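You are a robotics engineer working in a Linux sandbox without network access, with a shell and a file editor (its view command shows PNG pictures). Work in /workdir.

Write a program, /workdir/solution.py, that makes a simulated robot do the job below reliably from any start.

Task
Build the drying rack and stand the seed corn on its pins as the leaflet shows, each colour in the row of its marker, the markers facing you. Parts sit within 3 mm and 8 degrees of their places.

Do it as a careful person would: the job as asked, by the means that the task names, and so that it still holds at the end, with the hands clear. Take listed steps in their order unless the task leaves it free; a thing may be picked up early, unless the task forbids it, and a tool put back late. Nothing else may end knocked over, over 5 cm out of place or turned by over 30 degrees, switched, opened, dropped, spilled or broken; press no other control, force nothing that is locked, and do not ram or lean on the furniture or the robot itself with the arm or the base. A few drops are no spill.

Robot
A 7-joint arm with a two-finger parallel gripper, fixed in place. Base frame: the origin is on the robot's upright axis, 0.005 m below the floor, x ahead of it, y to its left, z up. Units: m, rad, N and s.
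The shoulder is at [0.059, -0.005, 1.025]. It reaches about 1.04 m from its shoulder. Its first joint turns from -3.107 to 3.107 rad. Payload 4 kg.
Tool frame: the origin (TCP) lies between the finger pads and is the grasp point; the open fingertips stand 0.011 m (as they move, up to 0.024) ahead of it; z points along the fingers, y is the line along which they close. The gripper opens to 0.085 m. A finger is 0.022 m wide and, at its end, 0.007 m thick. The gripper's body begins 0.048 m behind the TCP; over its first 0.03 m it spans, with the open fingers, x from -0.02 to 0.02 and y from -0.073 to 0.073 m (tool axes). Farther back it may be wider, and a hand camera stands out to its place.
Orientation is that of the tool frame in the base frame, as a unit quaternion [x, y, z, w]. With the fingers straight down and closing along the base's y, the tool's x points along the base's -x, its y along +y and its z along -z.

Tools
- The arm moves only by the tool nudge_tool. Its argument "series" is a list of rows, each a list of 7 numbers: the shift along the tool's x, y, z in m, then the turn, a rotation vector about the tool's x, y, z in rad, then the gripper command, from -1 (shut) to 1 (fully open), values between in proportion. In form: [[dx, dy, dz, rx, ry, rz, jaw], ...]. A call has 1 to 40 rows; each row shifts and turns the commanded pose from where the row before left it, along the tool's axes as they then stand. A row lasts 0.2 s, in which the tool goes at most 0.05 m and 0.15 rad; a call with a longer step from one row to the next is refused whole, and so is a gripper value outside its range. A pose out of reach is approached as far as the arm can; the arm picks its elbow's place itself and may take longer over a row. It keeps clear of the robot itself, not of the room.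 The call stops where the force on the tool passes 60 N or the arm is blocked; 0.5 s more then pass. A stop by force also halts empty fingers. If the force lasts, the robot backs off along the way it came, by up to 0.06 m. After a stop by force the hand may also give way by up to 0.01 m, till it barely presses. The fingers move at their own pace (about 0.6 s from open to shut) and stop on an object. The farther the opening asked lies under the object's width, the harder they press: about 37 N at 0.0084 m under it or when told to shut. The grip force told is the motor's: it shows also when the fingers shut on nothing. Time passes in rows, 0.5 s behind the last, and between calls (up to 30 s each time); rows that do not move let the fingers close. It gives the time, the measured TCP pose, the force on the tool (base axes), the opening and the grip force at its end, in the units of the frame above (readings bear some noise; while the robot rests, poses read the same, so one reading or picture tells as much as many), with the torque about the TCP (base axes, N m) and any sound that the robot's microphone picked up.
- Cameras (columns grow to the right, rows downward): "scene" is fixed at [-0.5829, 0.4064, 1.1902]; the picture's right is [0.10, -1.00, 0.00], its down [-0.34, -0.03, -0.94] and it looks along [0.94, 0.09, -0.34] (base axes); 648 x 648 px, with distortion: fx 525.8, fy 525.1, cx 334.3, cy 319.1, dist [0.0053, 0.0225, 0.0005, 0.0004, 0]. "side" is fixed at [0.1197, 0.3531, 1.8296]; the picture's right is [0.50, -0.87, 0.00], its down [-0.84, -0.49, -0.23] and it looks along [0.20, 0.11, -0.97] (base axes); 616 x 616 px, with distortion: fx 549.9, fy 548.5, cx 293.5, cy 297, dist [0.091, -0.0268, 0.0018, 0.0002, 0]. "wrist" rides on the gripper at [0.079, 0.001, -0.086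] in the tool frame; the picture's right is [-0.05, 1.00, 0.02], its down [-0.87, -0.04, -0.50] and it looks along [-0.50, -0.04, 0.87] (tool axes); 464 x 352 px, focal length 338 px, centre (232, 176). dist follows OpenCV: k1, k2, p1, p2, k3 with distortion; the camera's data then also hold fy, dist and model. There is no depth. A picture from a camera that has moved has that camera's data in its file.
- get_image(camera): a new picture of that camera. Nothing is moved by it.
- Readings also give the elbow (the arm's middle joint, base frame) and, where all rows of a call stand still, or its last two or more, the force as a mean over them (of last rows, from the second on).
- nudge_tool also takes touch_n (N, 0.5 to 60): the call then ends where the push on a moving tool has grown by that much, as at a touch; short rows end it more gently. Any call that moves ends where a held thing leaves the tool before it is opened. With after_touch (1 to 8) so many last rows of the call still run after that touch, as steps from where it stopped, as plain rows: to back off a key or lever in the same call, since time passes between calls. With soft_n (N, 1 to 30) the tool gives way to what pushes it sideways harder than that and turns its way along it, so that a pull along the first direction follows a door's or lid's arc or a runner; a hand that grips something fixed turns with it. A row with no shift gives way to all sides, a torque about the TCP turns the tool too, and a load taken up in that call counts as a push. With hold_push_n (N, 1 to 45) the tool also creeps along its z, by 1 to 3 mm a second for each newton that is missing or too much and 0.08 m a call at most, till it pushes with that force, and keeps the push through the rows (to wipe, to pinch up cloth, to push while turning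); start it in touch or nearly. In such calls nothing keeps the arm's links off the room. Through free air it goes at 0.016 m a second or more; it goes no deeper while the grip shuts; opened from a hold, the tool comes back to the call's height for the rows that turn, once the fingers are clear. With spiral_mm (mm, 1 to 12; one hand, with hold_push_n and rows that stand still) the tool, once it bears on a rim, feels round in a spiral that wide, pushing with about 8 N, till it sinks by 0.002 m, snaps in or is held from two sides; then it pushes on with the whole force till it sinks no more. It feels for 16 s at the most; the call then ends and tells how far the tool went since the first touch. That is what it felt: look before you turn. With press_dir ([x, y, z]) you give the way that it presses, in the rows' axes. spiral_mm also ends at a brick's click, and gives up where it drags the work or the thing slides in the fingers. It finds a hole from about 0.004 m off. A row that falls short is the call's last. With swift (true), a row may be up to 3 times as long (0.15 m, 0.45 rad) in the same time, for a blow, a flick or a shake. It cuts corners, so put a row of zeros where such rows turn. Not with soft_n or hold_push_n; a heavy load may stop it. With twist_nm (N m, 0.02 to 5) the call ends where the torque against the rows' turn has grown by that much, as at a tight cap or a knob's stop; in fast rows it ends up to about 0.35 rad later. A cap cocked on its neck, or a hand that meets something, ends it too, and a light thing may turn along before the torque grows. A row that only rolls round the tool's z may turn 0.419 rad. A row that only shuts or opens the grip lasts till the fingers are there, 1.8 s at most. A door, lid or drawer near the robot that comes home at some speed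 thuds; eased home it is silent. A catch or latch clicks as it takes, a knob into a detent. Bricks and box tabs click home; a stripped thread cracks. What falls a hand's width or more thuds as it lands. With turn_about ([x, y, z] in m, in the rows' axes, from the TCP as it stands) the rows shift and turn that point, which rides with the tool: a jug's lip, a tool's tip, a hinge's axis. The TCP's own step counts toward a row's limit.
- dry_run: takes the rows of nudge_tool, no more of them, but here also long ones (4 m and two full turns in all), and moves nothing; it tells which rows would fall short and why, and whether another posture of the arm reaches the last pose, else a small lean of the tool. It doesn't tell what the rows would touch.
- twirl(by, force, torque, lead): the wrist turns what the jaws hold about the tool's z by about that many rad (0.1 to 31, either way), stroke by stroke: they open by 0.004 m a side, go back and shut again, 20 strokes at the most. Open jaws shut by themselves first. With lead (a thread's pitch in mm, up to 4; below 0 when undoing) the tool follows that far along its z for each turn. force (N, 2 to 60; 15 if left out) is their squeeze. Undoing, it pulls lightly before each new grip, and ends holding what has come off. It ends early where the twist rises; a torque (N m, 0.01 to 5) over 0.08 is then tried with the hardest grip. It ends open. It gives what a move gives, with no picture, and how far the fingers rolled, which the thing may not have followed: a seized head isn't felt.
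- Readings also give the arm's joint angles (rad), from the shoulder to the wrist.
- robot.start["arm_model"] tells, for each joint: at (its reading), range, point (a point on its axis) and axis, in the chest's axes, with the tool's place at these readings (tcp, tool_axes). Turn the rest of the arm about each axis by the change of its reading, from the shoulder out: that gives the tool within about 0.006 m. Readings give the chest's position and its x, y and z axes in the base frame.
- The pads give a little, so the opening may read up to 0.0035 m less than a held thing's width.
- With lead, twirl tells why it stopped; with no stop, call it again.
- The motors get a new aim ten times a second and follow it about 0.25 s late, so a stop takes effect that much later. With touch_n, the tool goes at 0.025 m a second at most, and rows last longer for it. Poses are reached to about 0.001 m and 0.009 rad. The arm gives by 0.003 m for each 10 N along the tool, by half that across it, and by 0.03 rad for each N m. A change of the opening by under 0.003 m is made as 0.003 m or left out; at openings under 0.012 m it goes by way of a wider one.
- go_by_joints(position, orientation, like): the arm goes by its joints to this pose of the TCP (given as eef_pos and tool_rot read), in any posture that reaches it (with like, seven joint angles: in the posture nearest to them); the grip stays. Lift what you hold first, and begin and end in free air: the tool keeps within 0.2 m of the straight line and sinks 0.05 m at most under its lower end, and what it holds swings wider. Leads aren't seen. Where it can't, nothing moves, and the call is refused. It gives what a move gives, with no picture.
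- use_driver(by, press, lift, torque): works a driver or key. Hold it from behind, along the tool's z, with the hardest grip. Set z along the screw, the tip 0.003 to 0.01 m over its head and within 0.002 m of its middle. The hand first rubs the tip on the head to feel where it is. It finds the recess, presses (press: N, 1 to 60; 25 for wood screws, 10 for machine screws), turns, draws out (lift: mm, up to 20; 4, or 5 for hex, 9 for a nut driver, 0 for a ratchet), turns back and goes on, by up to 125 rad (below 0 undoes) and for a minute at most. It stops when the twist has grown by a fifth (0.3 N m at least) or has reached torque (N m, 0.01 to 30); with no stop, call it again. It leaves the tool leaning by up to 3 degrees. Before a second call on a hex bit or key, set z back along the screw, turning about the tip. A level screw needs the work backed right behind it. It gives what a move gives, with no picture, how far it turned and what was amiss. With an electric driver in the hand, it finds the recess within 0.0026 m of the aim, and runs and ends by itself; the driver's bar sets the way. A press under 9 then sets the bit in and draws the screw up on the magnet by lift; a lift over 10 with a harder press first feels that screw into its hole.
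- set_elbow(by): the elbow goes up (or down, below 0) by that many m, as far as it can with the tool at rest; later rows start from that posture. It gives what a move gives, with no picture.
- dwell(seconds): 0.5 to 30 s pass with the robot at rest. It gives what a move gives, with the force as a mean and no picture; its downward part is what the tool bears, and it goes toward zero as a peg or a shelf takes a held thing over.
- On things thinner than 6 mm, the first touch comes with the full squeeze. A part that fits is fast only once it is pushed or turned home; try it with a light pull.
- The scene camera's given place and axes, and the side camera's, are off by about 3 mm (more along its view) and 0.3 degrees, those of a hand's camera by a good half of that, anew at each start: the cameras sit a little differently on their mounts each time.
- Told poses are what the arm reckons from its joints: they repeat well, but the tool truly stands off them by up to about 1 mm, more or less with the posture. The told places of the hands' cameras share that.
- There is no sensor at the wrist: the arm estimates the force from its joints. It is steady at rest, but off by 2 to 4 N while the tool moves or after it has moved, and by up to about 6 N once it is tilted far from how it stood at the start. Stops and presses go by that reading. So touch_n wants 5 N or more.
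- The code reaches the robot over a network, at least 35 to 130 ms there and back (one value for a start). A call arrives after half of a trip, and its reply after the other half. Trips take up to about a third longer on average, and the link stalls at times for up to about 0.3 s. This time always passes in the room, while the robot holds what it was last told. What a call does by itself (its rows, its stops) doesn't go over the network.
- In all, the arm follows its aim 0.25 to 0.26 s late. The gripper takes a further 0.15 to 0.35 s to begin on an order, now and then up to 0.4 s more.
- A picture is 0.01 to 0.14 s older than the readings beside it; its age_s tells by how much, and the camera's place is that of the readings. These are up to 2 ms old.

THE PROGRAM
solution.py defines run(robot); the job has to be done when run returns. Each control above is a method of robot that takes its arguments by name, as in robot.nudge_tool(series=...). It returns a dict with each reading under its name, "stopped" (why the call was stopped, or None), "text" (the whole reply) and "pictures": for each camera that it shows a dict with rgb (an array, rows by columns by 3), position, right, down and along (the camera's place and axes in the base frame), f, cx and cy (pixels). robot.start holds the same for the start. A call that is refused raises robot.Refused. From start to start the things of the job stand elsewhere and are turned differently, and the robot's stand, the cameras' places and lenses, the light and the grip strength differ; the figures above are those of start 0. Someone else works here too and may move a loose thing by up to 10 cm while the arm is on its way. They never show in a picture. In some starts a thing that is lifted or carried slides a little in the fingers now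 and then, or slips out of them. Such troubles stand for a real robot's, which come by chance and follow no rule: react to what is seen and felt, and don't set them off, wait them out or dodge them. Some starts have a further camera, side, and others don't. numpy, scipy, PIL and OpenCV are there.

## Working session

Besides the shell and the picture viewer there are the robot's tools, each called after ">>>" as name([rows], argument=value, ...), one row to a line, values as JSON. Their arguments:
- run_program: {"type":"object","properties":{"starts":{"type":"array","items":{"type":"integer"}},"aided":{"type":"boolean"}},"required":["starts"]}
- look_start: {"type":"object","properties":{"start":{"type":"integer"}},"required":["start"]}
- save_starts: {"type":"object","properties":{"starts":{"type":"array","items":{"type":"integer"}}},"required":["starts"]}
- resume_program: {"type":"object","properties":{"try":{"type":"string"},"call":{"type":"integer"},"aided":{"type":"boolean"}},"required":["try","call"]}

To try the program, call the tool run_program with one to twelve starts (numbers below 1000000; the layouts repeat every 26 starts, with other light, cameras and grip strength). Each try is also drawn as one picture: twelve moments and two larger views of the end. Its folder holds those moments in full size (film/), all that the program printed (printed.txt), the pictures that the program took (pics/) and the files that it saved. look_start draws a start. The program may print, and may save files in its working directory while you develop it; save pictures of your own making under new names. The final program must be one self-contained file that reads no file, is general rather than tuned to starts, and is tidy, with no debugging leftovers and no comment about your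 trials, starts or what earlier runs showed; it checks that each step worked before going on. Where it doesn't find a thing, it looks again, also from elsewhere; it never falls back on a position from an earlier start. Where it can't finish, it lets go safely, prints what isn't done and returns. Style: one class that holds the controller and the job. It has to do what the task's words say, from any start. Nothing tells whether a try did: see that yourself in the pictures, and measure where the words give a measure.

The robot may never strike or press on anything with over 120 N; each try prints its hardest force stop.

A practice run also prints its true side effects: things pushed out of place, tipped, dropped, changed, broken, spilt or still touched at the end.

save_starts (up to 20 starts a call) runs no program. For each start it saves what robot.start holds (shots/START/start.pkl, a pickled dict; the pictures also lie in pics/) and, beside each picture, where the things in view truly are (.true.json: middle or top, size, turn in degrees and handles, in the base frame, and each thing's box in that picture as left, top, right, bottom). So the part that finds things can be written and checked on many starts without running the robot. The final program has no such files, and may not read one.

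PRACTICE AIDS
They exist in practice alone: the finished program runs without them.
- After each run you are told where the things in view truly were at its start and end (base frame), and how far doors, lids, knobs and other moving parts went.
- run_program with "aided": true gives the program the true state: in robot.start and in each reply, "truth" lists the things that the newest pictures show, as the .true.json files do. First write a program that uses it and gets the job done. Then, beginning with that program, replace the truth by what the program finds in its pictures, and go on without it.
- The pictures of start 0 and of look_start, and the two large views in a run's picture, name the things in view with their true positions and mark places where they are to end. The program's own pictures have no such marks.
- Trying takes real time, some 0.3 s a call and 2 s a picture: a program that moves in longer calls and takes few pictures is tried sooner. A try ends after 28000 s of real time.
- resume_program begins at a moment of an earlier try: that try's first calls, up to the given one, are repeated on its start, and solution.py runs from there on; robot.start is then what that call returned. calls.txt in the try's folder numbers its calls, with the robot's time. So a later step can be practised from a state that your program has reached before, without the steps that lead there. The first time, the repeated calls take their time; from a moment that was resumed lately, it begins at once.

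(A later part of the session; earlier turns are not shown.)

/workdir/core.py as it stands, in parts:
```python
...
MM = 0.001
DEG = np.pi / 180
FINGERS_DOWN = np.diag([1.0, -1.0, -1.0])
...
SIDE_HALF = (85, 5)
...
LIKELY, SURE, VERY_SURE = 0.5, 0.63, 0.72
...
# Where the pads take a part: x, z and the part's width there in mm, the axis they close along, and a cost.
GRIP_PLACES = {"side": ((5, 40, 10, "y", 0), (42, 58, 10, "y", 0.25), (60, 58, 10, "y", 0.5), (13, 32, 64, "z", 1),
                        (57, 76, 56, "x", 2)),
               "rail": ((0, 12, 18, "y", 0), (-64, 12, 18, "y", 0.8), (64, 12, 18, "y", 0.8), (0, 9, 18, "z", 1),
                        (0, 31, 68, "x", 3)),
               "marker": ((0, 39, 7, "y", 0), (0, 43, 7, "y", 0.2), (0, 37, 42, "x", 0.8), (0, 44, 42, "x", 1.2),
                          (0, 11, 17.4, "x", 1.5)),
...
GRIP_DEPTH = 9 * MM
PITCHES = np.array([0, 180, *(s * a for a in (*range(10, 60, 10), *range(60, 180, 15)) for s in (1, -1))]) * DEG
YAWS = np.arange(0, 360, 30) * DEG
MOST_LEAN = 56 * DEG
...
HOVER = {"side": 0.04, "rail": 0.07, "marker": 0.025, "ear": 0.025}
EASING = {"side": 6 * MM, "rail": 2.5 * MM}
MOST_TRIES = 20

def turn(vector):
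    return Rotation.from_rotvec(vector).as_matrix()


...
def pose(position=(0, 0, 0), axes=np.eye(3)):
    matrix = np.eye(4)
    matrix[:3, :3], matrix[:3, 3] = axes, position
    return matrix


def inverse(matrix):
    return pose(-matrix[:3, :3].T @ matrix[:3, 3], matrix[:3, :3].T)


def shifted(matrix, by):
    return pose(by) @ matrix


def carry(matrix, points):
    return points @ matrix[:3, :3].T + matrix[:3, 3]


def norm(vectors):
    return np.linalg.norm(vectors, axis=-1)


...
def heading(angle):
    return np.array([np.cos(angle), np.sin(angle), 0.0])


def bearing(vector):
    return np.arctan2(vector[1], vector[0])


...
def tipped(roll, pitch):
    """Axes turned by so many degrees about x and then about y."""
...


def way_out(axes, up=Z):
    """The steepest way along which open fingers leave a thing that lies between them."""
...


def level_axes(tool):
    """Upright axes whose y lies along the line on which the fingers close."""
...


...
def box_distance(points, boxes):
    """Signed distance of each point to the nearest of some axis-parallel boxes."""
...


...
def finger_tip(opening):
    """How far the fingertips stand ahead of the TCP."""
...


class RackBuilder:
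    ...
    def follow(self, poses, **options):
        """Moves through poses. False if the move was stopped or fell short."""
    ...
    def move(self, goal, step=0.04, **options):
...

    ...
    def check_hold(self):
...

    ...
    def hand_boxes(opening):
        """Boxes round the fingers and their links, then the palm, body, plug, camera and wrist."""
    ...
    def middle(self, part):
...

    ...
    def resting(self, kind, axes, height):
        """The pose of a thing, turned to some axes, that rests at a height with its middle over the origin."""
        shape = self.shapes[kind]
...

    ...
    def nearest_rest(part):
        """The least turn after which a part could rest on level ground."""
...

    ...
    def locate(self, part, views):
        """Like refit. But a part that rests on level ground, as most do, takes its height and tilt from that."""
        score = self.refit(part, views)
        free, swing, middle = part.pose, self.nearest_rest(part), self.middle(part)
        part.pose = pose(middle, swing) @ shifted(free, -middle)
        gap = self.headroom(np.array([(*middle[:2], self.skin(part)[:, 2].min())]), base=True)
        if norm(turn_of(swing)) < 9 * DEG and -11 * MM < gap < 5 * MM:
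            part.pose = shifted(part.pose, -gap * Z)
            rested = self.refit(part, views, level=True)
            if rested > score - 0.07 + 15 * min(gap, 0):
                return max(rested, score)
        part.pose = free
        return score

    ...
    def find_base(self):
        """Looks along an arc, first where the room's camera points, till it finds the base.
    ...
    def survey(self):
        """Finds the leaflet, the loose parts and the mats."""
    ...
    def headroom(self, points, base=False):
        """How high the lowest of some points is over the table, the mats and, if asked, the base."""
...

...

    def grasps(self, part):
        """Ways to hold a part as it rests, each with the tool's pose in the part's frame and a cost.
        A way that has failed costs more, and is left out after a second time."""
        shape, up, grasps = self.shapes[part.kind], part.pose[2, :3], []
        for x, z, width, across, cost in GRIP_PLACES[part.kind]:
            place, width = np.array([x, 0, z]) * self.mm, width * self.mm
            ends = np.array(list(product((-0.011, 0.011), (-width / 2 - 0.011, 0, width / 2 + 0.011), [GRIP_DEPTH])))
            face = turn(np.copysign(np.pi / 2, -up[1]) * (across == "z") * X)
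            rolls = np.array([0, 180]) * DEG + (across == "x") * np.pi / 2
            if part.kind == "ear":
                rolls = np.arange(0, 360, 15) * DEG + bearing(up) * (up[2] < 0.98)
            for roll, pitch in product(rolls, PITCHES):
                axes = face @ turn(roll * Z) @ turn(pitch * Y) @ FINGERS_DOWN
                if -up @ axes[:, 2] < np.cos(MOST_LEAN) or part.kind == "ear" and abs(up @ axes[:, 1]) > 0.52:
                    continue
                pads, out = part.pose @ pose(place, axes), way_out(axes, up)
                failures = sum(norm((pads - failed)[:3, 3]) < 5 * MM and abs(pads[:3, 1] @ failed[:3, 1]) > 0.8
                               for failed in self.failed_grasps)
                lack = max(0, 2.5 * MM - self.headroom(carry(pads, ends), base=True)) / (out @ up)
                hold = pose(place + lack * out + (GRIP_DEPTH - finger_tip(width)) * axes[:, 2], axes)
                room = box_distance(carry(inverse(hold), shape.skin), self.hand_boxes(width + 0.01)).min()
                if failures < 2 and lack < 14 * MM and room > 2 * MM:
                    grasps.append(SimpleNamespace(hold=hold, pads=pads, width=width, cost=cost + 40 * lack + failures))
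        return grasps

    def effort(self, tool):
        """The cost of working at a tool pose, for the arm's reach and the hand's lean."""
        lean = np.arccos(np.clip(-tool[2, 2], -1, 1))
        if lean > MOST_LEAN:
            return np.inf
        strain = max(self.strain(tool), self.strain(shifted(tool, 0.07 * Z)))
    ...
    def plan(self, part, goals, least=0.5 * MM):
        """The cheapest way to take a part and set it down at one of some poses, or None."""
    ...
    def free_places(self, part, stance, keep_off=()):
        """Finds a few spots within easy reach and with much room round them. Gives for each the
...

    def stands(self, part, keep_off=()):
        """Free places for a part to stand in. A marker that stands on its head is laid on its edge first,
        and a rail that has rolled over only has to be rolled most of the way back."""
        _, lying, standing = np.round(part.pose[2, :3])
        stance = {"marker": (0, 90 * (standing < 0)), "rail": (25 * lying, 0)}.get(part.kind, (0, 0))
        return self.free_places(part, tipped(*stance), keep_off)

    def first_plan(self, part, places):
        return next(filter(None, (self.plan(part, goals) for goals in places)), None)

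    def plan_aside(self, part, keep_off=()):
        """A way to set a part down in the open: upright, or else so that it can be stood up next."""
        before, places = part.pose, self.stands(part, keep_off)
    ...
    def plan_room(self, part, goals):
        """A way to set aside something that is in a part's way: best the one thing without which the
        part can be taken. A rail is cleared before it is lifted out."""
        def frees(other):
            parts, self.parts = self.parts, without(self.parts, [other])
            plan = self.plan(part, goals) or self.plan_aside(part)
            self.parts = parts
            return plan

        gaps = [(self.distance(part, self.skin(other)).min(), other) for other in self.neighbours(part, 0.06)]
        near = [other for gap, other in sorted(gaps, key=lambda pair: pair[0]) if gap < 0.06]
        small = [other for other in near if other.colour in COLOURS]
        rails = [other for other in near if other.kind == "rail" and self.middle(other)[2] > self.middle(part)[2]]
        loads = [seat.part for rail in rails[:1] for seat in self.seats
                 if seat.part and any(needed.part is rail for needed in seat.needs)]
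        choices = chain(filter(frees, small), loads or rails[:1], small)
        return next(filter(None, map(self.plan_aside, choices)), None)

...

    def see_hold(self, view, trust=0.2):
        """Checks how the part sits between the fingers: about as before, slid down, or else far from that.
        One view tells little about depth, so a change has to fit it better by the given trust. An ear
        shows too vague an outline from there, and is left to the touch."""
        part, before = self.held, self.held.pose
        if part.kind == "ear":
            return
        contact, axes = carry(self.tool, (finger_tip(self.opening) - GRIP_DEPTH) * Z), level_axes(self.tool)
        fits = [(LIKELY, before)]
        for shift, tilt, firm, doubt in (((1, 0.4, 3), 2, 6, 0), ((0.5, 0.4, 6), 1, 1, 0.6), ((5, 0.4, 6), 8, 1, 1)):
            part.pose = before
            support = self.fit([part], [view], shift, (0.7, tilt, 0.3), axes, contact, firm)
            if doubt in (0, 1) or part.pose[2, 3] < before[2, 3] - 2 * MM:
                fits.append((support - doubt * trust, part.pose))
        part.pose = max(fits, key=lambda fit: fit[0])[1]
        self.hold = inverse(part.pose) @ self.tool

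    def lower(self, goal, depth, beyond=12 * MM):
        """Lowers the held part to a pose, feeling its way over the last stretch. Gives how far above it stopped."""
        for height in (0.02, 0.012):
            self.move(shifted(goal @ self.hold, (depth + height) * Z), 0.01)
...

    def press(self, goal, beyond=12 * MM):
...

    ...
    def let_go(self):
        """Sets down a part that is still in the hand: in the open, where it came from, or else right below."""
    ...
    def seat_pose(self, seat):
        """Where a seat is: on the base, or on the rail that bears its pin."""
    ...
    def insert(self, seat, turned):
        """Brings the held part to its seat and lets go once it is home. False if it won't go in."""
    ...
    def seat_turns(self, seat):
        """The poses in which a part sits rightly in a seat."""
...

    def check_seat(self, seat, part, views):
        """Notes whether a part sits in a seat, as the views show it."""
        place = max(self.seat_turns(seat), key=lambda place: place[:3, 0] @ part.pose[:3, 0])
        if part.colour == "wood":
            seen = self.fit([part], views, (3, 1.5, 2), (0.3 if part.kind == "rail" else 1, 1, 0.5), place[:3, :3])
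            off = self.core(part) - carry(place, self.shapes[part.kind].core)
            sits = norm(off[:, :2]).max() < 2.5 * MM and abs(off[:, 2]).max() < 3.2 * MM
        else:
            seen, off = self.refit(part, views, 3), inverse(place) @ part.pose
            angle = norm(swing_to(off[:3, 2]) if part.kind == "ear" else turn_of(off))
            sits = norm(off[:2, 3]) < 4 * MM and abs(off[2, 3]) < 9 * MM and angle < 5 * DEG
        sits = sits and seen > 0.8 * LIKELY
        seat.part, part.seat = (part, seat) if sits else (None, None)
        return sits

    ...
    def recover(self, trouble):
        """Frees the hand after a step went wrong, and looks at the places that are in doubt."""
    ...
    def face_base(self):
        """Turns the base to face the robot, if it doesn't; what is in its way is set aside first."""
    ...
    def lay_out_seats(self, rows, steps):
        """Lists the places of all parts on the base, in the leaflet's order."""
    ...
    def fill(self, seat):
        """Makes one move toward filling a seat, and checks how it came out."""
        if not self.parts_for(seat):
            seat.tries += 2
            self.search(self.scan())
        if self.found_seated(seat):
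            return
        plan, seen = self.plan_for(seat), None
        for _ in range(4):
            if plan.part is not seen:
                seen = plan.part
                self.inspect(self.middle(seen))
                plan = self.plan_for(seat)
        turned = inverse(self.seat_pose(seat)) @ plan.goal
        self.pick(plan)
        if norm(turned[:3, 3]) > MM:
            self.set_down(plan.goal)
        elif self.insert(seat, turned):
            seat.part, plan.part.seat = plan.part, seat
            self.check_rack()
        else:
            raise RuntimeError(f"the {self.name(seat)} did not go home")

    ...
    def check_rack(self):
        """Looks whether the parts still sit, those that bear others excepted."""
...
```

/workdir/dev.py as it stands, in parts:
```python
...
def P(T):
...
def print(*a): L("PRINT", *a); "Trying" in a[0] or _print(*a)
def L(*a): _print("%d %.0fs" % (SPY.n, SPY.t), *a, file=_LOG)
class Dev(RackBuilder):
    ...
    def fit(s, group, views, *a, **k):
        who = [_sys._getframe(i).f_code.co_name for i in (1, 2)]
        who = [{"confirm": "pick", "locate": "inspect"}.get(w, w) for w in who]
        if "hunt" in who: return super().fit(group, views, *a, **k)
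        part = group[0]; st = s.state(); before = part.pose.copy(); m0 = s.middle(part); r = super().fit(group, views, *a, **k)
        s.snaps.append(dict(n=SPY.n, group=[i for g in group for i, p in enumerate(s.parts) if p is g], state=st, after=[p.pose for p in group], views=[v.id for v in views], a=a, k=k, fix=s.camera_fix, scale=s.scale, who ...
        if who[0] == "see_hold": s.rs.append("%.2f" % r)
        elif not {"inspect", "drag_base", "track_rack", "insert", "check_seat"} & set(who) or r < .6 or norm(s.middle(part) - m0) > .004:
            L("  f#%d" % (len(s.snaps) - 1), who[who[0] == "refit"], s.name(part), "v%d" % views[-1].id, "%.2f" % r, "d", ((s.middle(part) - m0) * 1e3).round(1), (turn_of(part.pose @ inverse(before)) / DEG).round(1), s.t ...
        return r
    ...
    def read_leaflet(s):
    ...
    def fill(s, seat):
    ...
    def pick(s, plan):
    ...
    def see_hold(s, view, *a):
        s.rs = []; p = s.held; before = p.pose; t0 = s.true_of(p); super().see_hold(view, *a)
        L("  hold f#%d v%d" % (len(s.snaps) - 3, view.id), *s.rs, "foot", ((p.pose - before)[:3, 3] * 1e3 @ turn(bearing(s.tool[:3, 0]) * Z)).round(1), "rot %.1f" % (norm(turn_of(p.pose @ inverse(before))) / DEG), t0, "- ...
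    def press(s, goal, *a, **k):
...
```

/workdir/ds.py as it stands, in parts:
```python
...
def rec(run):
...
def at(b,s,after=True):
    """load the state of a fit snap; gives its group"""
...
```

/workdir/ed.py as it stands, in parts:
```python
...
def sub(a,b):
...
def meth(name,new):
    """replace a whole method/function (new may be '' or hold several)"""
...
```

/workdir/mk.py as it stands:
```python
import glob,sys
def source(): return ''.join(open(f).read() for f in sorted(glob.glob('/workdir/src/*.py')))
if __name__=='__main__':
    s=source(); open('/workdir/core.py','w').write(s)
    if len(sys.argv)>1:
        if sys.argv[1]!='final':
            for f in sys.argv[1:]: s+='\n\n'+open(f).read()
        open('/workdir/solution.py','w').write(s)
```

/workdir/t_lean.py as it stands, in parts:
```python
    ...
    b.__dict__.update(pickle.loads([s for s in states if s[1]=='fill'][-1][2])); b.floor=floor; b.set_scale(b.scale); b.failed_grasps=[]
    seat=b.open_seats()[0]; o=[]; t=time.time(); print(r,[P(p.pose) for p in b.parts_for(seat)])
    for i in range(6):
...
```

```bash
cd /workdir && cat > e.py <<'E'
from ed import *
sub('''self.skin(part)[:, 2].min())]), base=True)''','''self.skin(part)[:, 2].min())]), base=part.kind != "side")''')
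sub('''(60, 58, 10, "y", 0.5), (13, 32, 64, "z", 1),
                        (57, 76, 56, "x", 2)),''','''(60, 58, 10, "y", 0.5), (57, 79, 56, "x", 2),
                        (13, 32, 64, "z", 1), (-17, 32, 64, "z", 1.5), (-44, 20, 40, "z", 3)),''')
meth('grasps','''
    def grasps(self, part):
        """Ways to hold a part as it rests, each with the tool's pose in the part's frame and a cost.
        The fingertips stay above the ground and the part's underside. A way that failed twice is left out."""
        skin, up, grasps = self.shapes[part.kind].skin, part.pose[2, :3], []
        rest_up = self.nearest_rest(part)[2] @ part.pose[:3, :3]
        for x, z, width, across, cost in GRIP_PLACES[part.kind]:
            place, width = np.array([x, 0, z]) * self.mm, width * self.mm
            ends = np.array(list(product((-0.011, 0.011), (-width / 2 - 0.011, 0, width / 2 + 0.011), [GRIP_DEPTH])))
            face = turn(np.copysign(np.pi / 2, -up[1]) * (across == "z") * X)
            rolls = np.array([0, 180]) * DEG + (across == "x") * np.pi / 2
            if part.kind == "ear":
                rolls = np.arange(0, 360, 15) * DEG + bearing(up) * (up[2] < 0.98)
            for roll, pitch in product(rolls, PITCHES):
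                axes = face @ turn(roll * Z) @ turn(pitch * Y) @ FINGERS_DOWN
                if -up @ axes[:, 2] < np.cos(MOST_LEAN) or part.kind == "ear" and abs(up @ axes[:, 1]) > 0.52:
                    continue
                pads, out = part.pose @ pose(place, axes), way_out(axes, up)
                failures = sum(norm((pads - failed)[:3, 3]) < 5 * MM and abs(pads[:3, 1] @ failed[:3, 1]) > 0.8
                               for failed in self.failed_grasps)
                height = self.headroom(carry(pads, ends), base=True)
                if abs(rest_up @ axes[:, 1]) < 0.6:
                    height = min(height, ((place + ends @ axes.T) @ rest_up).min() - (skin @ rest_up).min())
                lack = max(0, 2.5 * MM - height) / (out @ up)
                hold = pose(place + lack * out + (GRIP_DEPTH - finger_tip(width)) * axes[:, 2], axes)
                room = box_distance(carry(inverse(hold), skin), self.hand_boxes(width + 0.01)).min()
                if failures < 2 and lack < 14 * MM and room > 2 * MM:
                    grasps.append(SimpleNamespace(hold=hold, pads=pads, width=width, cost=cost + 40 * lack + failures))
        return grasps
''')
meth('stands','''
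    def stands(self, part, keep_off=()):
        """Free places for a part to stand in. A marker that stands on its head is laid flat first.
        A rail that has rolled over only has to be rolled most of the way back, best where it lies."""
        _, lying, standing = np.round(part.pose[2, :3])
        stance = tipped({"marker": 101 * (standing < 0), "rail": 25 * lying}.get(part.kind, 0), 0)
        places, skin = self.free_places(part, stance, keep_off), self.skin(part)
        if part.kind == "rail" and lying and self.headroom(skin) < 3 * MM:
            here = pose(self.middle(part) * (1, 1, 0), turn(bearing(part.pose[:3, 0]) * Z))
            places.insert(0, [here @ self.resting("rail", stance, skin[:, 2].min())])
        return places
''')
sub('''        rails = [other for other in near if other.kind == "rail" and self.middle(other)[2] > self.middle(part)[2]]''',
'''        rails = [other for other in near if other.kind == "rail" and other.pose[2, 3] > self.middle(part)[2] - 5 * MM]''')
sub('''        return next(filter(None, map(self.plan_aside, choices)), None)''','''        around = np.vstack([self.skin(part) + 0.05 * heading(yaw) for yaw in YAWS])
        return next(filter(None, (self.plan_aside(other, [around]) for other in choices)), None)''')
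sub('''sits = sits and seen > 0.8 * LIKELY''','''sits = sits and seen > 0.9 * SURE''')
sub('''EASING = {"side": 6 * MM, "rail": 2.5 * MM}
''','')
meth('work_in','''
    def hook_in(self, goal, depth):
        """Dips the low end of a side into its slot, brings it up to the slot's end and swings the
        other end down after it. Gives how far above its pose the side stopped."""
        corner = pose(-SIDE_HALF[0] * self.mm * X)

        def tool(along, height, tilt):
            return goal @ corner @ pose((along * MM, 0, height), tipped(0, -tilt)) @ inverse(corner) @ self.hold

        self.move(tool(4, depth + 0.02, 5), 0.01)
        self.move(tool(4, depth + 0.012, 5), 0.01)
        if self.move(tool(4, 0.4 * depth, 5), 2 * MM, touch_n=8) or (self.held.pose @ corner - goal)[2, 3] < 0.6 * depth:
            self.move(tool(-1.2, 0.4 * depth, 5), 1.5 * MM, touch_n=12)
            self.follow([tool(-1.5, 0.4 * depth, tilt) for tilt in np.linspace(4, 0, 6)], touch_n=12)
            return self.press(goal)
        self.check_hold()
        return (self.held.pose - goal)[2, 3]

    def work_in(self, goal, depth):
        """Lowers a wooden part into its joint; a rail that catches is eased to and fro. True if it went in."""
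        if self.held.kind == "side":
            return -10 * MM < self.hook_in(goal, depth) < 6 * MM
        short = self.lower(goal, depth)
        for way in (X, -X):
            if short > 2.6 * MM:
                aside = goal @ pose(2.5 * MM * way)
                self.move(shifted(aside @ self.hold, (short + 0.5 * MM) * Z), 2 * MM)
                short = self.press(aside)
        return -10 * MM < short < 7.5 * MM
''')
E
python3 e.py && python3 mk.py; export OMP_NUM_THREADS=1; sed -i 's/seat=b.open_seats()\[0\]; o=/seat=[s for s in b.seats if not s.part][0]; o=/' t_lean.py; python3 t_why.py 018_start{59,64,65,68,69,71}; python3 t_lean.py 018_start{59,64,65,68,69,71,62} 015_start5{2,3}
```

```text
018_start59 | dist 0.60 | w55 n18 reach10 clear[3, 4, 4] | w63 n44 reach44 clear[13, 13, 13] | w40 n22 reach22 clear[-1, -1, -1] | places | [12, 1, 1, 1]
018_start64 | dist 0.71 | w54 n16 reach12 clear[-1, -1, -1] | w61 n44 reach16 clear[2, 3, 3] | w38 n21 reach5 clear[15, 15, 15] | places | [12, 2, 1]
018_start65 | dist 0.51 | w52 n2 reach0 clear[] | w60 n42 reach31 clear[12, 12, 13] | w37 n14 reach14 clear[12, 12, 12] | places | [12, 1]
018_start68 | dist 0.73 | w53 n16 reach4 clear[10, 14, 14] | w60 n44 reach16 clear[12, 13, 13] | w38 n22 reach8 clear[16, 16, 17] | places | [12, 1]
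018_start69 | dist 0.69 | w52 n12 reach6 clear[34, 36, 36] | w59 n42 reach24 clear[17, 19, 19] | w37 n16 reach8 clear[4, 4, 4] | places | [12]
018_start71 | dist 0.66 | w54 n16 reach6 clear[40, 40, 40] | w62 n44 reach44 clear[7, 7, 7] | w39 n22 reach22 clear[2, 2, 2] | places | [12, 1, 1]
018_start59 ['[333 584 770 up [-0.1 -1.   0.1]]']
0s side c5.9 g3 w55 [350 356 748 up [-0. -0.  1.]]
018_start64 ['[190 727 750 up [-0.  -1.   0.2]]']
5s side c13.0 g2 w61 [420 355 753 up [-0. -1.  0.]] side c5.3 g4 w54 [287 463 739 up [-0.  0.  1.]]
018_start65 ['[199 529 797 up [ 0.2 -0.9 -0.4]]']
5s side c11.7 g12 w60 [327 428 770 up [-0. -1.  0.]] side c5.4 g3 w52 [242 456 756 up [-0. -0.  1.]]
018_start68 ['[105 689 794 up [-0.  1.  0.]]']
6s side c11.6 g13 w60 [323 545 765 up [-0.  1.  0.]] side c5.3 g4 w53 [165 594 751 up [-0. -0.  1.]] side c0.6 g19 w9 [165 594 751 up [0. 0. 1.]]
018_start69 ['[194 651 766 up [ 0.1  1.  -0.1]]']
6s side c11.0 g7 w59 [299 459 769 up [ 0.  1. -0.]] side c5.4 g4 w52 [155 536 755 up [-0. -0.  1.]]
018_start71 ['[320 563 763 up [-0.2  1.   0.2]]']
6s side c10.4 g40 w54 [330 220 738 up [-0.  1.  0.]] side c4.9 g8 w54 [474 408 742 up [ 0. -0.  1.]] side c0.3 g20 w10 [474 408 742 up [-0.  0.  1.]]
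018_start62 ['[237 360 744 up [ 0.  1. -0.]]']
31s rail c24.1 g9 w17 [262 387 744 up [-0.  1.  0.]] rail c24.1 g9 w17 [264 385 744 up [-0.  1.  0.]] rail c24.1 g9 w17 [260 388 744 up [-0.  1.  0.]] rail c24.1 g9 w17 [261 388 744 up [-0.  1.  0.]] rail c12.0 g9 w17 [116 703 752 up [-0.  1.  0.]] rail c7.7 g1 w64 [125 678 747 up [0.  0.4 0.9]]
015_start52 ['[93 723 753 up [-0.  -0.8  0.7]]']
0s side c3.1 g23 w54 [192 588 752 up [-0.  0.  1.]]
015_start53 ['[335 444 750 up [-0.  -0.7  0.7]]']
0s side c3.1 g25 w55 [367 422 756 up [-0. -0.  1.]]
```

```bash
cd /workdir && cat > e.py <<'E'
from ed import *
sub('''        rails = [other for other in near if other.kind == "rail" and other.pose[2, 3] > self.middle(part)[2] - 5 * MM]''',
'''        rails = [other for other in near if other.kind == "rail"
                 and self.middle(other)[2] - self.middle(part)[2] > (0 if other.seat else 0.02)]''')
E
python3 e.py; cat > x_hook.py <<'E'
class Hooker(Dev):
    err = np.zeros(3)
    def hook_in(s, goal, depth):
        b0 = s.base.pose.copy(); r = super().hook_in(goal @ pose(s.err * MM), depth); L("HOOK", s.err, "%.1f" % (r * 1e3)); return r
    def follow(s, poses, **o):
        r = super().follow(poses, **o)
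        if "hook_in" in (_sys._getframe(1).f_code.co_name, _sys._getframe(2).f_code.co_name) and o: L("     step", r, SPY.last["ft_force"], SPY.last["torque"])
        return r
def main(b):
    b.__class__ = Hooker
    b.find_base(); b.survey(); b.lay_out_seats(*b.read_leaflet()); b.face_base()
    for k in (0, 1):
        seat = b.seats[k]
        for e in ((0, 0), (2, 0), (-2, 0), (1, 1.3), (-1, -1.3)):
            b.err = np.array([*e, 0.])
            if seat.part:
                p = seat.part; pl = b.plan(p, b.seat_turns(seat)); b.pick(pl); b0 = b.base.pose.copy()
                if b.insert(seat, np.eye(4)): seat.part, p.seat = p, seat; b.check_rack()
                else: b.let_go()
                L("RESULT", e, bool(seat.part), "base moved", P(inverse(b0) @ b.base.pose))
            b.err = np.zeros(3)
            for _ in range(4):
                if not seat.part:
                    try: b.fill(seat)
                    except RuntimeError as t: b.recover(t)
E
python3 mk.py dev.py x_hook.py
```

```text
(no output)
```

>>> run_program(starts=[67,54,59], aided=true)

```text
start 67: the program ran to its end; ended at 634 s after 404 calls; force stops 0; side effects: none; picture: runs/019_start67/film.png
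truly, at the start (base frame, m): drying rack base middle [0.216, 0.486, 0.74], turned -127.0 degrees; stepped side middle [-0.098, 0.693, 0.782], turned 148.0 degrees; stepped side middle [-0.063, 0.671, 0.782], turned 148.0 degrees; pin rail middle [-0.028, 0.66, 0.759], turned -120.0 degrees; yellow name marker middle [0.424, 0.267, 0.764], turned 117.0 degrees; yellow corn ear middle [0.592, 0.542, 0.777], turned -158.0 degrees; yellow corn ear middle [0.501, 0.127, 0.777], turned -147.0 degrees; yellow corn ear middle [0.617, 0.278, 0.777], turned -178.0 degrees; pin rail middle [0.009, 0.626, 0.759], turned -122.0 degrees; blue name marker middle [0.333, 0.245, 0.756], turned -23.0 degrees; blue corn ear middle [0.547, 0.413, 0.785], turned -129.0 degrees; blue corn ear middle [0.574, 0.204, 0.777], turned 24.0 degrees; blue corn ear middle [0.432, 0.323, 0.785], turned -85.0 degrees; pin rail middle [0.04, 0.596, 0.759], turned -124.0 degrees; red name marker middle [0.401, 0.207, 0.756], turned -72.0 degrees; red corn ear middle [0.44, 0.171, 0.777], turned 152.0 degrees
truly, at the end (base frame, m): drying rack base middle [0.216, 0.476, 0.74], turned 164.0 degrees; stepped side middle [0.091, 0.512, 0.782], turned -16.0 degrees; stepped side middle [0.341, 0.44, 0.782], turned -16.0 degrees; pin rail middle [-0.028, 0.66, 0.759], turned -120.0 degrees; yellow name marker middle [0.424, 0.267, 0.764], turned 117.0 degrees; yellow corn ear middle [0.592, 0.542, 0.777], turned -158.0 degrees; yellow corn ear middle [0.501, 0.127, 0.777], turned -147.0 degrees; yellow corn ear middle [0.617, 0.278, 0.777], turned -178.0 degrees; pin rail middle [0.009, 0.626, 0.759], turned -122.0 degrees; blue name marker middle [0.333, 0.245, 0.756], turned -23.0 degrees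; blue corn ear middle [0.547, 0.413, 0.785], turned -129.0 degrees; blue corn ear middle [0.574, 0.204, 0.777], turned 24.0 degrees; blue corn ear middle [0.432, 0.323, 0.785], turned -85.0 degrees; pin rail middle [0.04, 0.596, 0.759], turned -124.0 degrees; red name marker middle [0.401, 0.207, 0.756], turned -72.0 degrees; red corn ear middle [0.44, 0.171, 0.777], turned 152.0 degrees

start 54: the program ran to its end; ended at 687 s after 468 calls; force stops 0; side effects: none; picture: runs/019_start54/film.png
truly, at the start (base frame, m): drying rack base middle [0.36, 0.476, 0.758], turned 83.0 degrees; stepped side middle [0.008, 0.715, 0.798], turned 145.0 degrees; stepped side middle [0.043, 0.695, 0.798], turned 145.0 degrees; pin rail middle [0.077, 0.678, 0.776], turned -127.0 degrees; red name marker middle [0.592, 0.22, 0.781], turned 71.0 degrees; red corn ear middle [0.675, 0.349, 0.801], turned 111.0 degrees; red corn ear middle [0.547, 0.399, 0.801], turned 35.0 degrees; red corn ear middle [0.745, 0.429, 0.794], turned -145.0 degrees; pin rail middle [0.115, 0.649, 0.776], turned -125.0 degrees; yellow name marker middle [0.56, 0.165, 0.773], turned -60.0 degrees; yellow corn ear middle [0.62, 0.51, 0.794], turned 58.0 degrees; yellow corn ear middle [0.594, 0.312, 0.801], turned -88.0 degrees; yellow corn ear middle [0.662, 0.258, 0.794], turned 17.0 degrees; pin rail middle [0.144, 0.625, 0.776], turned -125.0 degrees; blue name marker middle [0.453, 0.246, 0.773], turned 12.0 degrees; blue corn ear middle [0.651, 0.462, 0.794], turned -14.0 degrees
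truly, at the end (base frame, m): drying rack base middle [0.352, 0.471, 0.758], turned 148.0 degrees; stepped side middle [0.245, 0.538, 0.798], turned -32.0 degrees; stepped side middle [0.46, 0.404, 0.798], turned -32.0 degrees; pin rail middle [0.077, 0.678, 0.776], turned -127.0 degrees; red name marker middle [0.592, 0.22, 0.781], turned 71.0 degrees; red corn ear middle [0.675, 0.349, 0.801], turned 111.0 degrees; red corn ear middle [0.547, 0.399, 0.801], turned 35.0 degrees; red corn ear middle [0.745, 0.429, 0.794], turned -145.0 degrees; pin rail middle [0.115, 0.649, 0.776], turned -125.0 degrees; yellow name marker middle [0.56, 0.165, 0.773], turned -60.0 degrees; yellow corn ear middle [0.62, 0.51, 0.794], turned 58.0 degrees; yellow corn ear middle [0.594, 0.312, 0.801], turned -88.0 degrees; yellow corn ear middle [0.662, 0.258, 0.794], turned 17.0 degrees; pin rail middle [0.144, 0.625, 0.776], turned -125.0 degrees; blue name marker middle [0.453, 0.246, 0.773], turned 12.0 degrees; blue corn ear middle [0.651, 0.462, 0.794], turned -14.0 degrees

start 59: the program ran to its end; ended at 661 s after 431 calls; force stops 0; side effects: none; picture: runs/019_start59/film.png
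truly, at the start (base frame, m): drying rack base middle [0.469, 0.342, 0.749], turned 29.0 degrees; stepped side middle [0.327, 0.652, 0.792], turned 107.0 degrees; stepped side middle [0.34, 0.611, 0.792], turned 107.0 degrees; pin rail middle [0.353, 0.569, 0.768], turned -163.0 degrees; blue name marker middle [0.528, 0.052, 0.774], turned -122.0 degrees; blue corn ear middle [0.737, 0.062, 0.795], turned -86.0 degrees; blue corn ear middle [0.815, 0.04, 0.795], turned 80.0 degrees; blue corn ear middle [0.585, 0.105, 0.795], turned 150.0 degrees; pin rail middle [0.371, 0.536, 0.768], turned -162.0 degrees; yellow name marker middle [0.646, 0.062, 0.774], turned 103.0 degrees; yellow corn ear middle [0.667, 0.229, 0.788], turned -6.0 degrees; yellow corn ear middle [0.7, -0.065, 0.788], turned 30.0 degrees; yellow corn ear middle [0.618, -0.003, 0.795], turned -17.0 degrees; pin rail middle [0.386, 0.491, 0.768], turned -160.0 degrees; red name marker middle [0.673, -0.119, 0.749], turned -151.0 degrees; red corn ear middle [0.506, 0.009, 0.788], turned 150.0 degrees
truly, at the end (base frame, m): drying rack base middle [0.44, 0.267, 0.749], turned -55.0 degrees; stepped side middle [0.363, 0.375, 0.792], turned -55.0 degrees; stepped side middle [0.518, 0.158, 0.792], turned -54.0 degrees; pin rail middle [0.353, 0.569, 0.768], turned -163.0 degrees; blue name marker middle [0.528, 0.052, 0.774], turned -122.0 degrees; blue corn ear middle [0.737, 0.062, 0.795], turned -86.0 degrees; blue corn ear middle [0.815, 0.04, 0.795], turned 80.0 degrees; blue corn ear middle [0.585, 0.105, 0.795], turned 150.0 degrees; pin rail middle [0.371, 0.536, 0.768], turned -162.0 degrees; yellow name marker middle [0.646, 0.062, 0.774], turned 103.0 degrees; yellow corn ear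 middle [0.667, 0.229, 0.788], turned -6.0 degrees; yellow corn ear middle [0.7, -0.065, 0.788], turned 30.0 degrees; yellow corn ear middle [0.618, -0.003, 0.795], turned -17.0 degrees; pin rail middle [0.386, 0.491, 0.768], turned -160.0 degrees; red name marker middle [0.673, -0.119, 0.749], turned -151.0 degrees; red corn ear middle [0.506, 0.009, 0.788], turned 150.0 degrees
```

```bash
cd /workdir; for s in 67 54 59; do echo "## $s"; grep -E "HOOK|RESULT|PRINT|NOT SEATED" runs/019_start$s/log.txt | cut -d' ' -f3- | cut -c1-90 | sed 's/base moved//' | paste -sd' ' | sed 's/ HOOK/\nHOOK/g'; done; grep -B5 -m3 "HOOK" runs/019_start67/log.txt | cut -c1-130
```

```text
## 67
HOOK [0. 0. 0.] -0.3
HOOK [2. 0. 0.] -1.1 RESULT (2, 0) True  [0.2 0.1 0.6 | yaw -0.05 tilt 0.00]
HOOK [-2.  0.  0.] -1.1   seat side NOT SEATED [-3.0 -0.6 -1.5 | yaw -0.38 tilt 0.20] f#573 v60 0.87 RESULT (-2, 0) False  [-0.7 -0.2 -0.3 | yaw 0.06 tilt 0.00]
HOOK [1.  1.3 0. ] -0.4 RESULT (1, 1.3) True  [-0.8 0.0 0.9 | yaw -0.07 tilt 0.00]
HOOK [-1.  -1.3  0. ] -2.4 RESULT (-1, -1.3) True  [-0.3 -0.8 -0.6 | yaw -0.04 tilt 0.01]
HOOK [0. 0. 0.] -1.0
HOOK [2. 0. 0.] 3.8 RESULT (2, 0) True  [0.7 -0.6 -1.6 | yaw 0.11 tilt 0.00]
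HOOK [-2.  0.  0.] 0.7   seat side NOT SEATED [-3.3 0.5 -0.5 | yaw 0.37 tilt 0.19] f#628 v86 0.83 RESULT (-2, 0) False  [-0.9 -1.1 0.2 | yaw 0.08 tilt 0.01]
HOOK [1.  1.3 0. ] 0.5 RESULT (1, 1.3) True  [-0.6 -0.4 -0.8 | yaw -0.08 tilt 0.00]
HOOK [-1.  -1.3  0. ] 0.7 RESULT (-1, -1.3) True  [0.9 -1.0 2.1 | yaw 0.19 tilt 0.01]
## 54
HOOK [0. 0. 0.] -0.1
HOOK [2. 0. 0.] 5.2 RESULT (2, 0) True  [-0.8 -0.2 -1.5 | yaw -0.04 tilt 0.00]
HOOK [-2.  0.  0.] -0.6   seat side NOT SEATED [-3.8 0.1 0.2 | yaw -0.66 tilt 0.28] f#571 v63 0.89 RESULT (-2, 0) False  [1.3 -0.4 1.2 | yaw 0.09 tilt 0.00]
HOOK [1.  1.3 0. ] -0.2 RESULT (1, 1.3) True  [0.3 0.0 1.2 | yaw -0.03 tilt 0.01]
HOOK [-1.  -1.3  0. ] -0.6   seat side NOT SEATED [-2.3 -1.3 -1.2 | yaw -0.27 tilt 0.56] f#600 v74 0.90 RESULT (-1, -1.3) False  [0.2 -1.3 -1.9 | yaw -0.08 tilt 0.00]
HOOK [0. 0. 0.] -0.2
HOOK [2. 0. 0.] 4.7 RESULT (2, 0) True  [0.8 -0.3 -2.0 | yaw 0.06 tilt 0.00]
HOOK [-2.  0.  0.] 0.4   seat side NOT SEATED [-4.4 0.5 0.2 | yaw 0.66 tilt 0.27] f#647 v92 0.90 RESULT (-2, 0) False  [-0.9 -0.7 0.8 | yaw -0.00 tilt 0.01]
HOOK [1.  1.3 0. ] -0.6 RESULT (1, 1.3) True  [-0.4 -0.1 0.0 | yaw -0.00 tilt 0.00]
HOOK [-1.  -1.3  0. ] 28.7
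HOOK [-1.  -1.3  0. ] 29.3
HOOK [-1.  -1.3  0. ] 28.2
HOOK [-1.  -1.3  0. ] 32.5 RESULT (-1, -1.3) False  [-0.6 -0.5 0.4 | yaw -0.12 tilt 0.00]
HOOK [0. 0. 0.] -0.2
## 59
HOOK [0. 0. 0.] -0.4
HOOK [2. 0. 0.] 3.5 RESULT (2, 0) True  [-0.5 -0.0 -1.4 | yaw -0.09 tilt 0.00]
HOOK [-2.  0.  0.] 0.5   seat side NOT SEATED [-3.1 -0.6 0.5 | yaw -0.56 tilt 0.29] f#577 v63 0.84 RESULT (-2, 0) False  [0.9 -0.5 0.1 | yaw 0.33 tilt 0.01]
HOOK [1.  1.3 0. ] 0.1 RESULT (1, 1.3) True  [-0.2 0.3 0.9 | yaw 0.10 tilt 0.00]
HOOK [-1.  -1.3  0. ] -0.7   seat side NOT SEATED [-2.9 -0.8 1.8 | yaw -0.57 tilt 0.28] f#606 v74 0.83 RESULT (-1, -1.3) False  [1.1 -1.3 -1.2 | yaw 0.06 tilt 0.01]
HOOK [0. 0. 0.] 0.3   seat side NOT SEATED [-3.1 0.6 0.2 | yaw 0.54 tilt 0.36] f#635 v84 0.80
HOOK [2. 0. 0.] 1.0 RESULT (2, 0) True  [-0.2 -0.0 0.6 | yaw -0.12 tilt 0.00]
HOOK [-2.  0.  0.] 0.2   seat side NOT SEATED [-3.5 0.1 0.6 | yaw 0.53 tilt 0.18] f#658 v95 0.80 RESULT (-2, 0) False  [-0.2 -1.5 -0.5 | yaw 0.13 tilt 0.01]
HOOK [1.  1.3 0. ] 0.6 RESULT (1, 1.3) True  [-1.0 0.6 -0.3 | yaw -0.18 tilt 0.00]
HOOK [-1.  -1.3  0. ] 1.0 RESULT (-1, -1.3) True  [0.1 -0.8 1.4 | yaw 0.09 tilt 0.00]
134 225s   hold f#554 v50 0.57 0.79 0.79 foot [ -0.3  -0.1 -17.9] rot 0.1 TRUE[ 0.1  0.4 18.4] t0 -> TRUE[-0.2  0.2  0.5] t0
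137 229s      step True [2.1, -1.9, 1.9] [0.03, -0.04, 0.25]
138 231s      step True [3.1, 1.8, 0.5] [-0.52, 0.23, 0.32]
139 233s      step True [1.5, -1.7, 1.9] [0.26, -0.03, -0.07]
140 235s   lower short -0.3 xy [ 0.  -1.5] F [0.7, -2.6, 2.1] 
140 235s HOOK [0. 0. 0.] -0.3
--
160 263s   hold f#561 v54 0.87 0.88 0.90 foot [-0.5 -0.  -0.6] rot 0.0 TRUE[ 0.  -0.4 -0.8] t0 -> TRUE[-0.5 -0.4 -1.3] t0
163 268s      step True [0.9, -0.8, 1.4] [-0.16, 0.09, 0.03]
164 269s      step True [0.9, -0.5, 1.5] [-0.21, 0.31, -0.01]
165 272s      step True [0.6, -1.5, 2.0] [-0.09, 0.16, -0.11]
166 274s   lower short -1.1 xy [-0.9 -0.6] F [-0.4, -1.3, 3.6] 
166 274s HOOK [2. 0. 0.] -1.1
--
186 304s   hold f#568 v58 0.86 0.86 0.87 foot [-0.1 -0.1  0.5] rot 0.2 TRUE[ 0.1 -0.3 -1.4] t1 -> TRUE[-0.1 -0.3 -0.9] t1
189 309s      step True [1.5, -1.7, 2.9] [0.22, 0.28, 0.02]
190 310s      step True [1.1, 3.4, 1.9] [-0.07, 0.11, -0.04]
191 312s      step True [1.5, -2.1, 3.7] [0.1, 0.14, -0.33]
192 314s   lower short -1.1 xy [ 0.  -2.2] F [0.9, -0.1, 3.0] 
192 314s HOOK [-2.  0.  0.] -1.1
```

```bash
cd /workdir && cat > e.py <<'E'
from ed import *
meth('see_hold','''
    def see_hold(self, view, trust=0.2):
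        """Checks how the part sits between the fingers: about as before, slid down, or else far from that.
        One view tells little about depth, so a change has to fit it better by the given trust. An ear
        shows too vague an outline from there, and is left to the touch."""
        part, before = self.held, self.held.pose
        if part.kind == "ear":
            return
        contact, axes = carry(self.tool, (finger_tip(self.opening) - GRIP_DEPTH) * Z), level_axes(self.tool)

        def fitted(slide, shift, tilt, firm, doubt):
            part.pose = shifted(before, -slide * Z)
            return self.fit([part], [view], shift, (0.7, tilt, 0.3), axes, contact, firm) - doubt * trust, part.pose

        slid = [fitted(slide, (0.5, 0.4, 6), 1, 1, 0.6) for slide in (0, 0.014, 0.028)[:3 if part.kind == "side" else 1]]
        fits = [(LIKELY, before), fitted(0, (1, 0.4, 3), 2, 6, 0), fitted(0, (5, 0.4, 6), 8, 1, 1)]
        fits += [(support, place) for support, place in slid if place[2, 3] < before[2, 3] - 2 * MM]
        part.pose = max(fits, key=lambda fit: fit[0])[1]
        self.hold = inverse(part.pose) @ self.tool
''')
sub('''            self.follow([tool(-1.5, 0.4 * depth, tilt) for tilt in np.linspace(4, 0, 6)], touch_n=12)
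''','''            self.follow([tool(-1.5 * (tilt > 0), 0.4 * depth, tilt) for tilt in (4, 3, 2, 1.3, 0.7, 0.2, 0)], touch_n=12)
''')
sub('''            seat.part, plan.part.seat = plan.part, seat
''','''            seat.part, plan.part.seat, plan.part.pose = plan.part, seat, self.seat_pose(seat) @ turned
''')
E
python3 e.py; python3 mk.py; sed -i 's/(len(s.snaps) - 3, view.id)/(len(s.snaps) - len(s.rs), view.id)/' dev.py; export OMP_NUM_THREADS=1; cat > t_hold2.py <<'E'
from ds import *
import re,sys
for r in sorted(sum([glob.glob('runs/%s*'%a) for a in sys.argv[1:]],[])):
    b,V,S=rec(r); n=0
    for m in re.finditer(r'held w.*\n(?:.*>>.*\n)*.* hold f#(\d+) v(\d+) \d',open(r+'/log.txt').read()):
        s=S[int(m[1])]; at(b,s,False); p=b.held; v=V[int(m[2])]
        if not p or p.kind!='side': continue
        p0=p.pose; b.see_hold(v); T=[t for t in v.truth if 'side' in t['name']]; e=min([(b.middle(p)-t['centre'])*1e3 for t in T],key=norm); n+=1
        if norm((p.pose-p0)[:3,3])>.003 or norm(e)>3: print(r[5:],m[1],((p.pose-p0)[:3,3]*1e3).round(1),'err',e.round(1))
    print(r[5:],n,end='; ')
E
python3 t_hold2.py 019 018_start67
```

```text
018_start67 606 [-4.2 -6.6 -5.1] err [-0.6 -1.4 -3.6]
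018_start67 647 [-3.9 -6.6 -4.6] err [-0.6 -1.3 -3. ]
018_start67 688 [  0.1  -0.  -33.7] err [-0.2 -0.3 -0.3]
018_start67 790 [-1.3 -2.4 -2.8] err [ 0.2 -0.1  1.7]
018_start67 1016 [ -1.4   1.2 -10.8] err [ 0.1  0.4 -0.7]
018_start67 6; 019_start54 666 [ -0.7  -0.4 -22.3] err [-0.1  0.  -1. ]
019_start54 11; 019_start59 10; 019_start67 554 [ -0.   -0.6 -18.3] err [-0.3 -0.3  0. ]
019_start67 10; 
```

```bash
cd /workdir && python3 mk.py dev.py x_drop2.py
```

```text
(no output)
```

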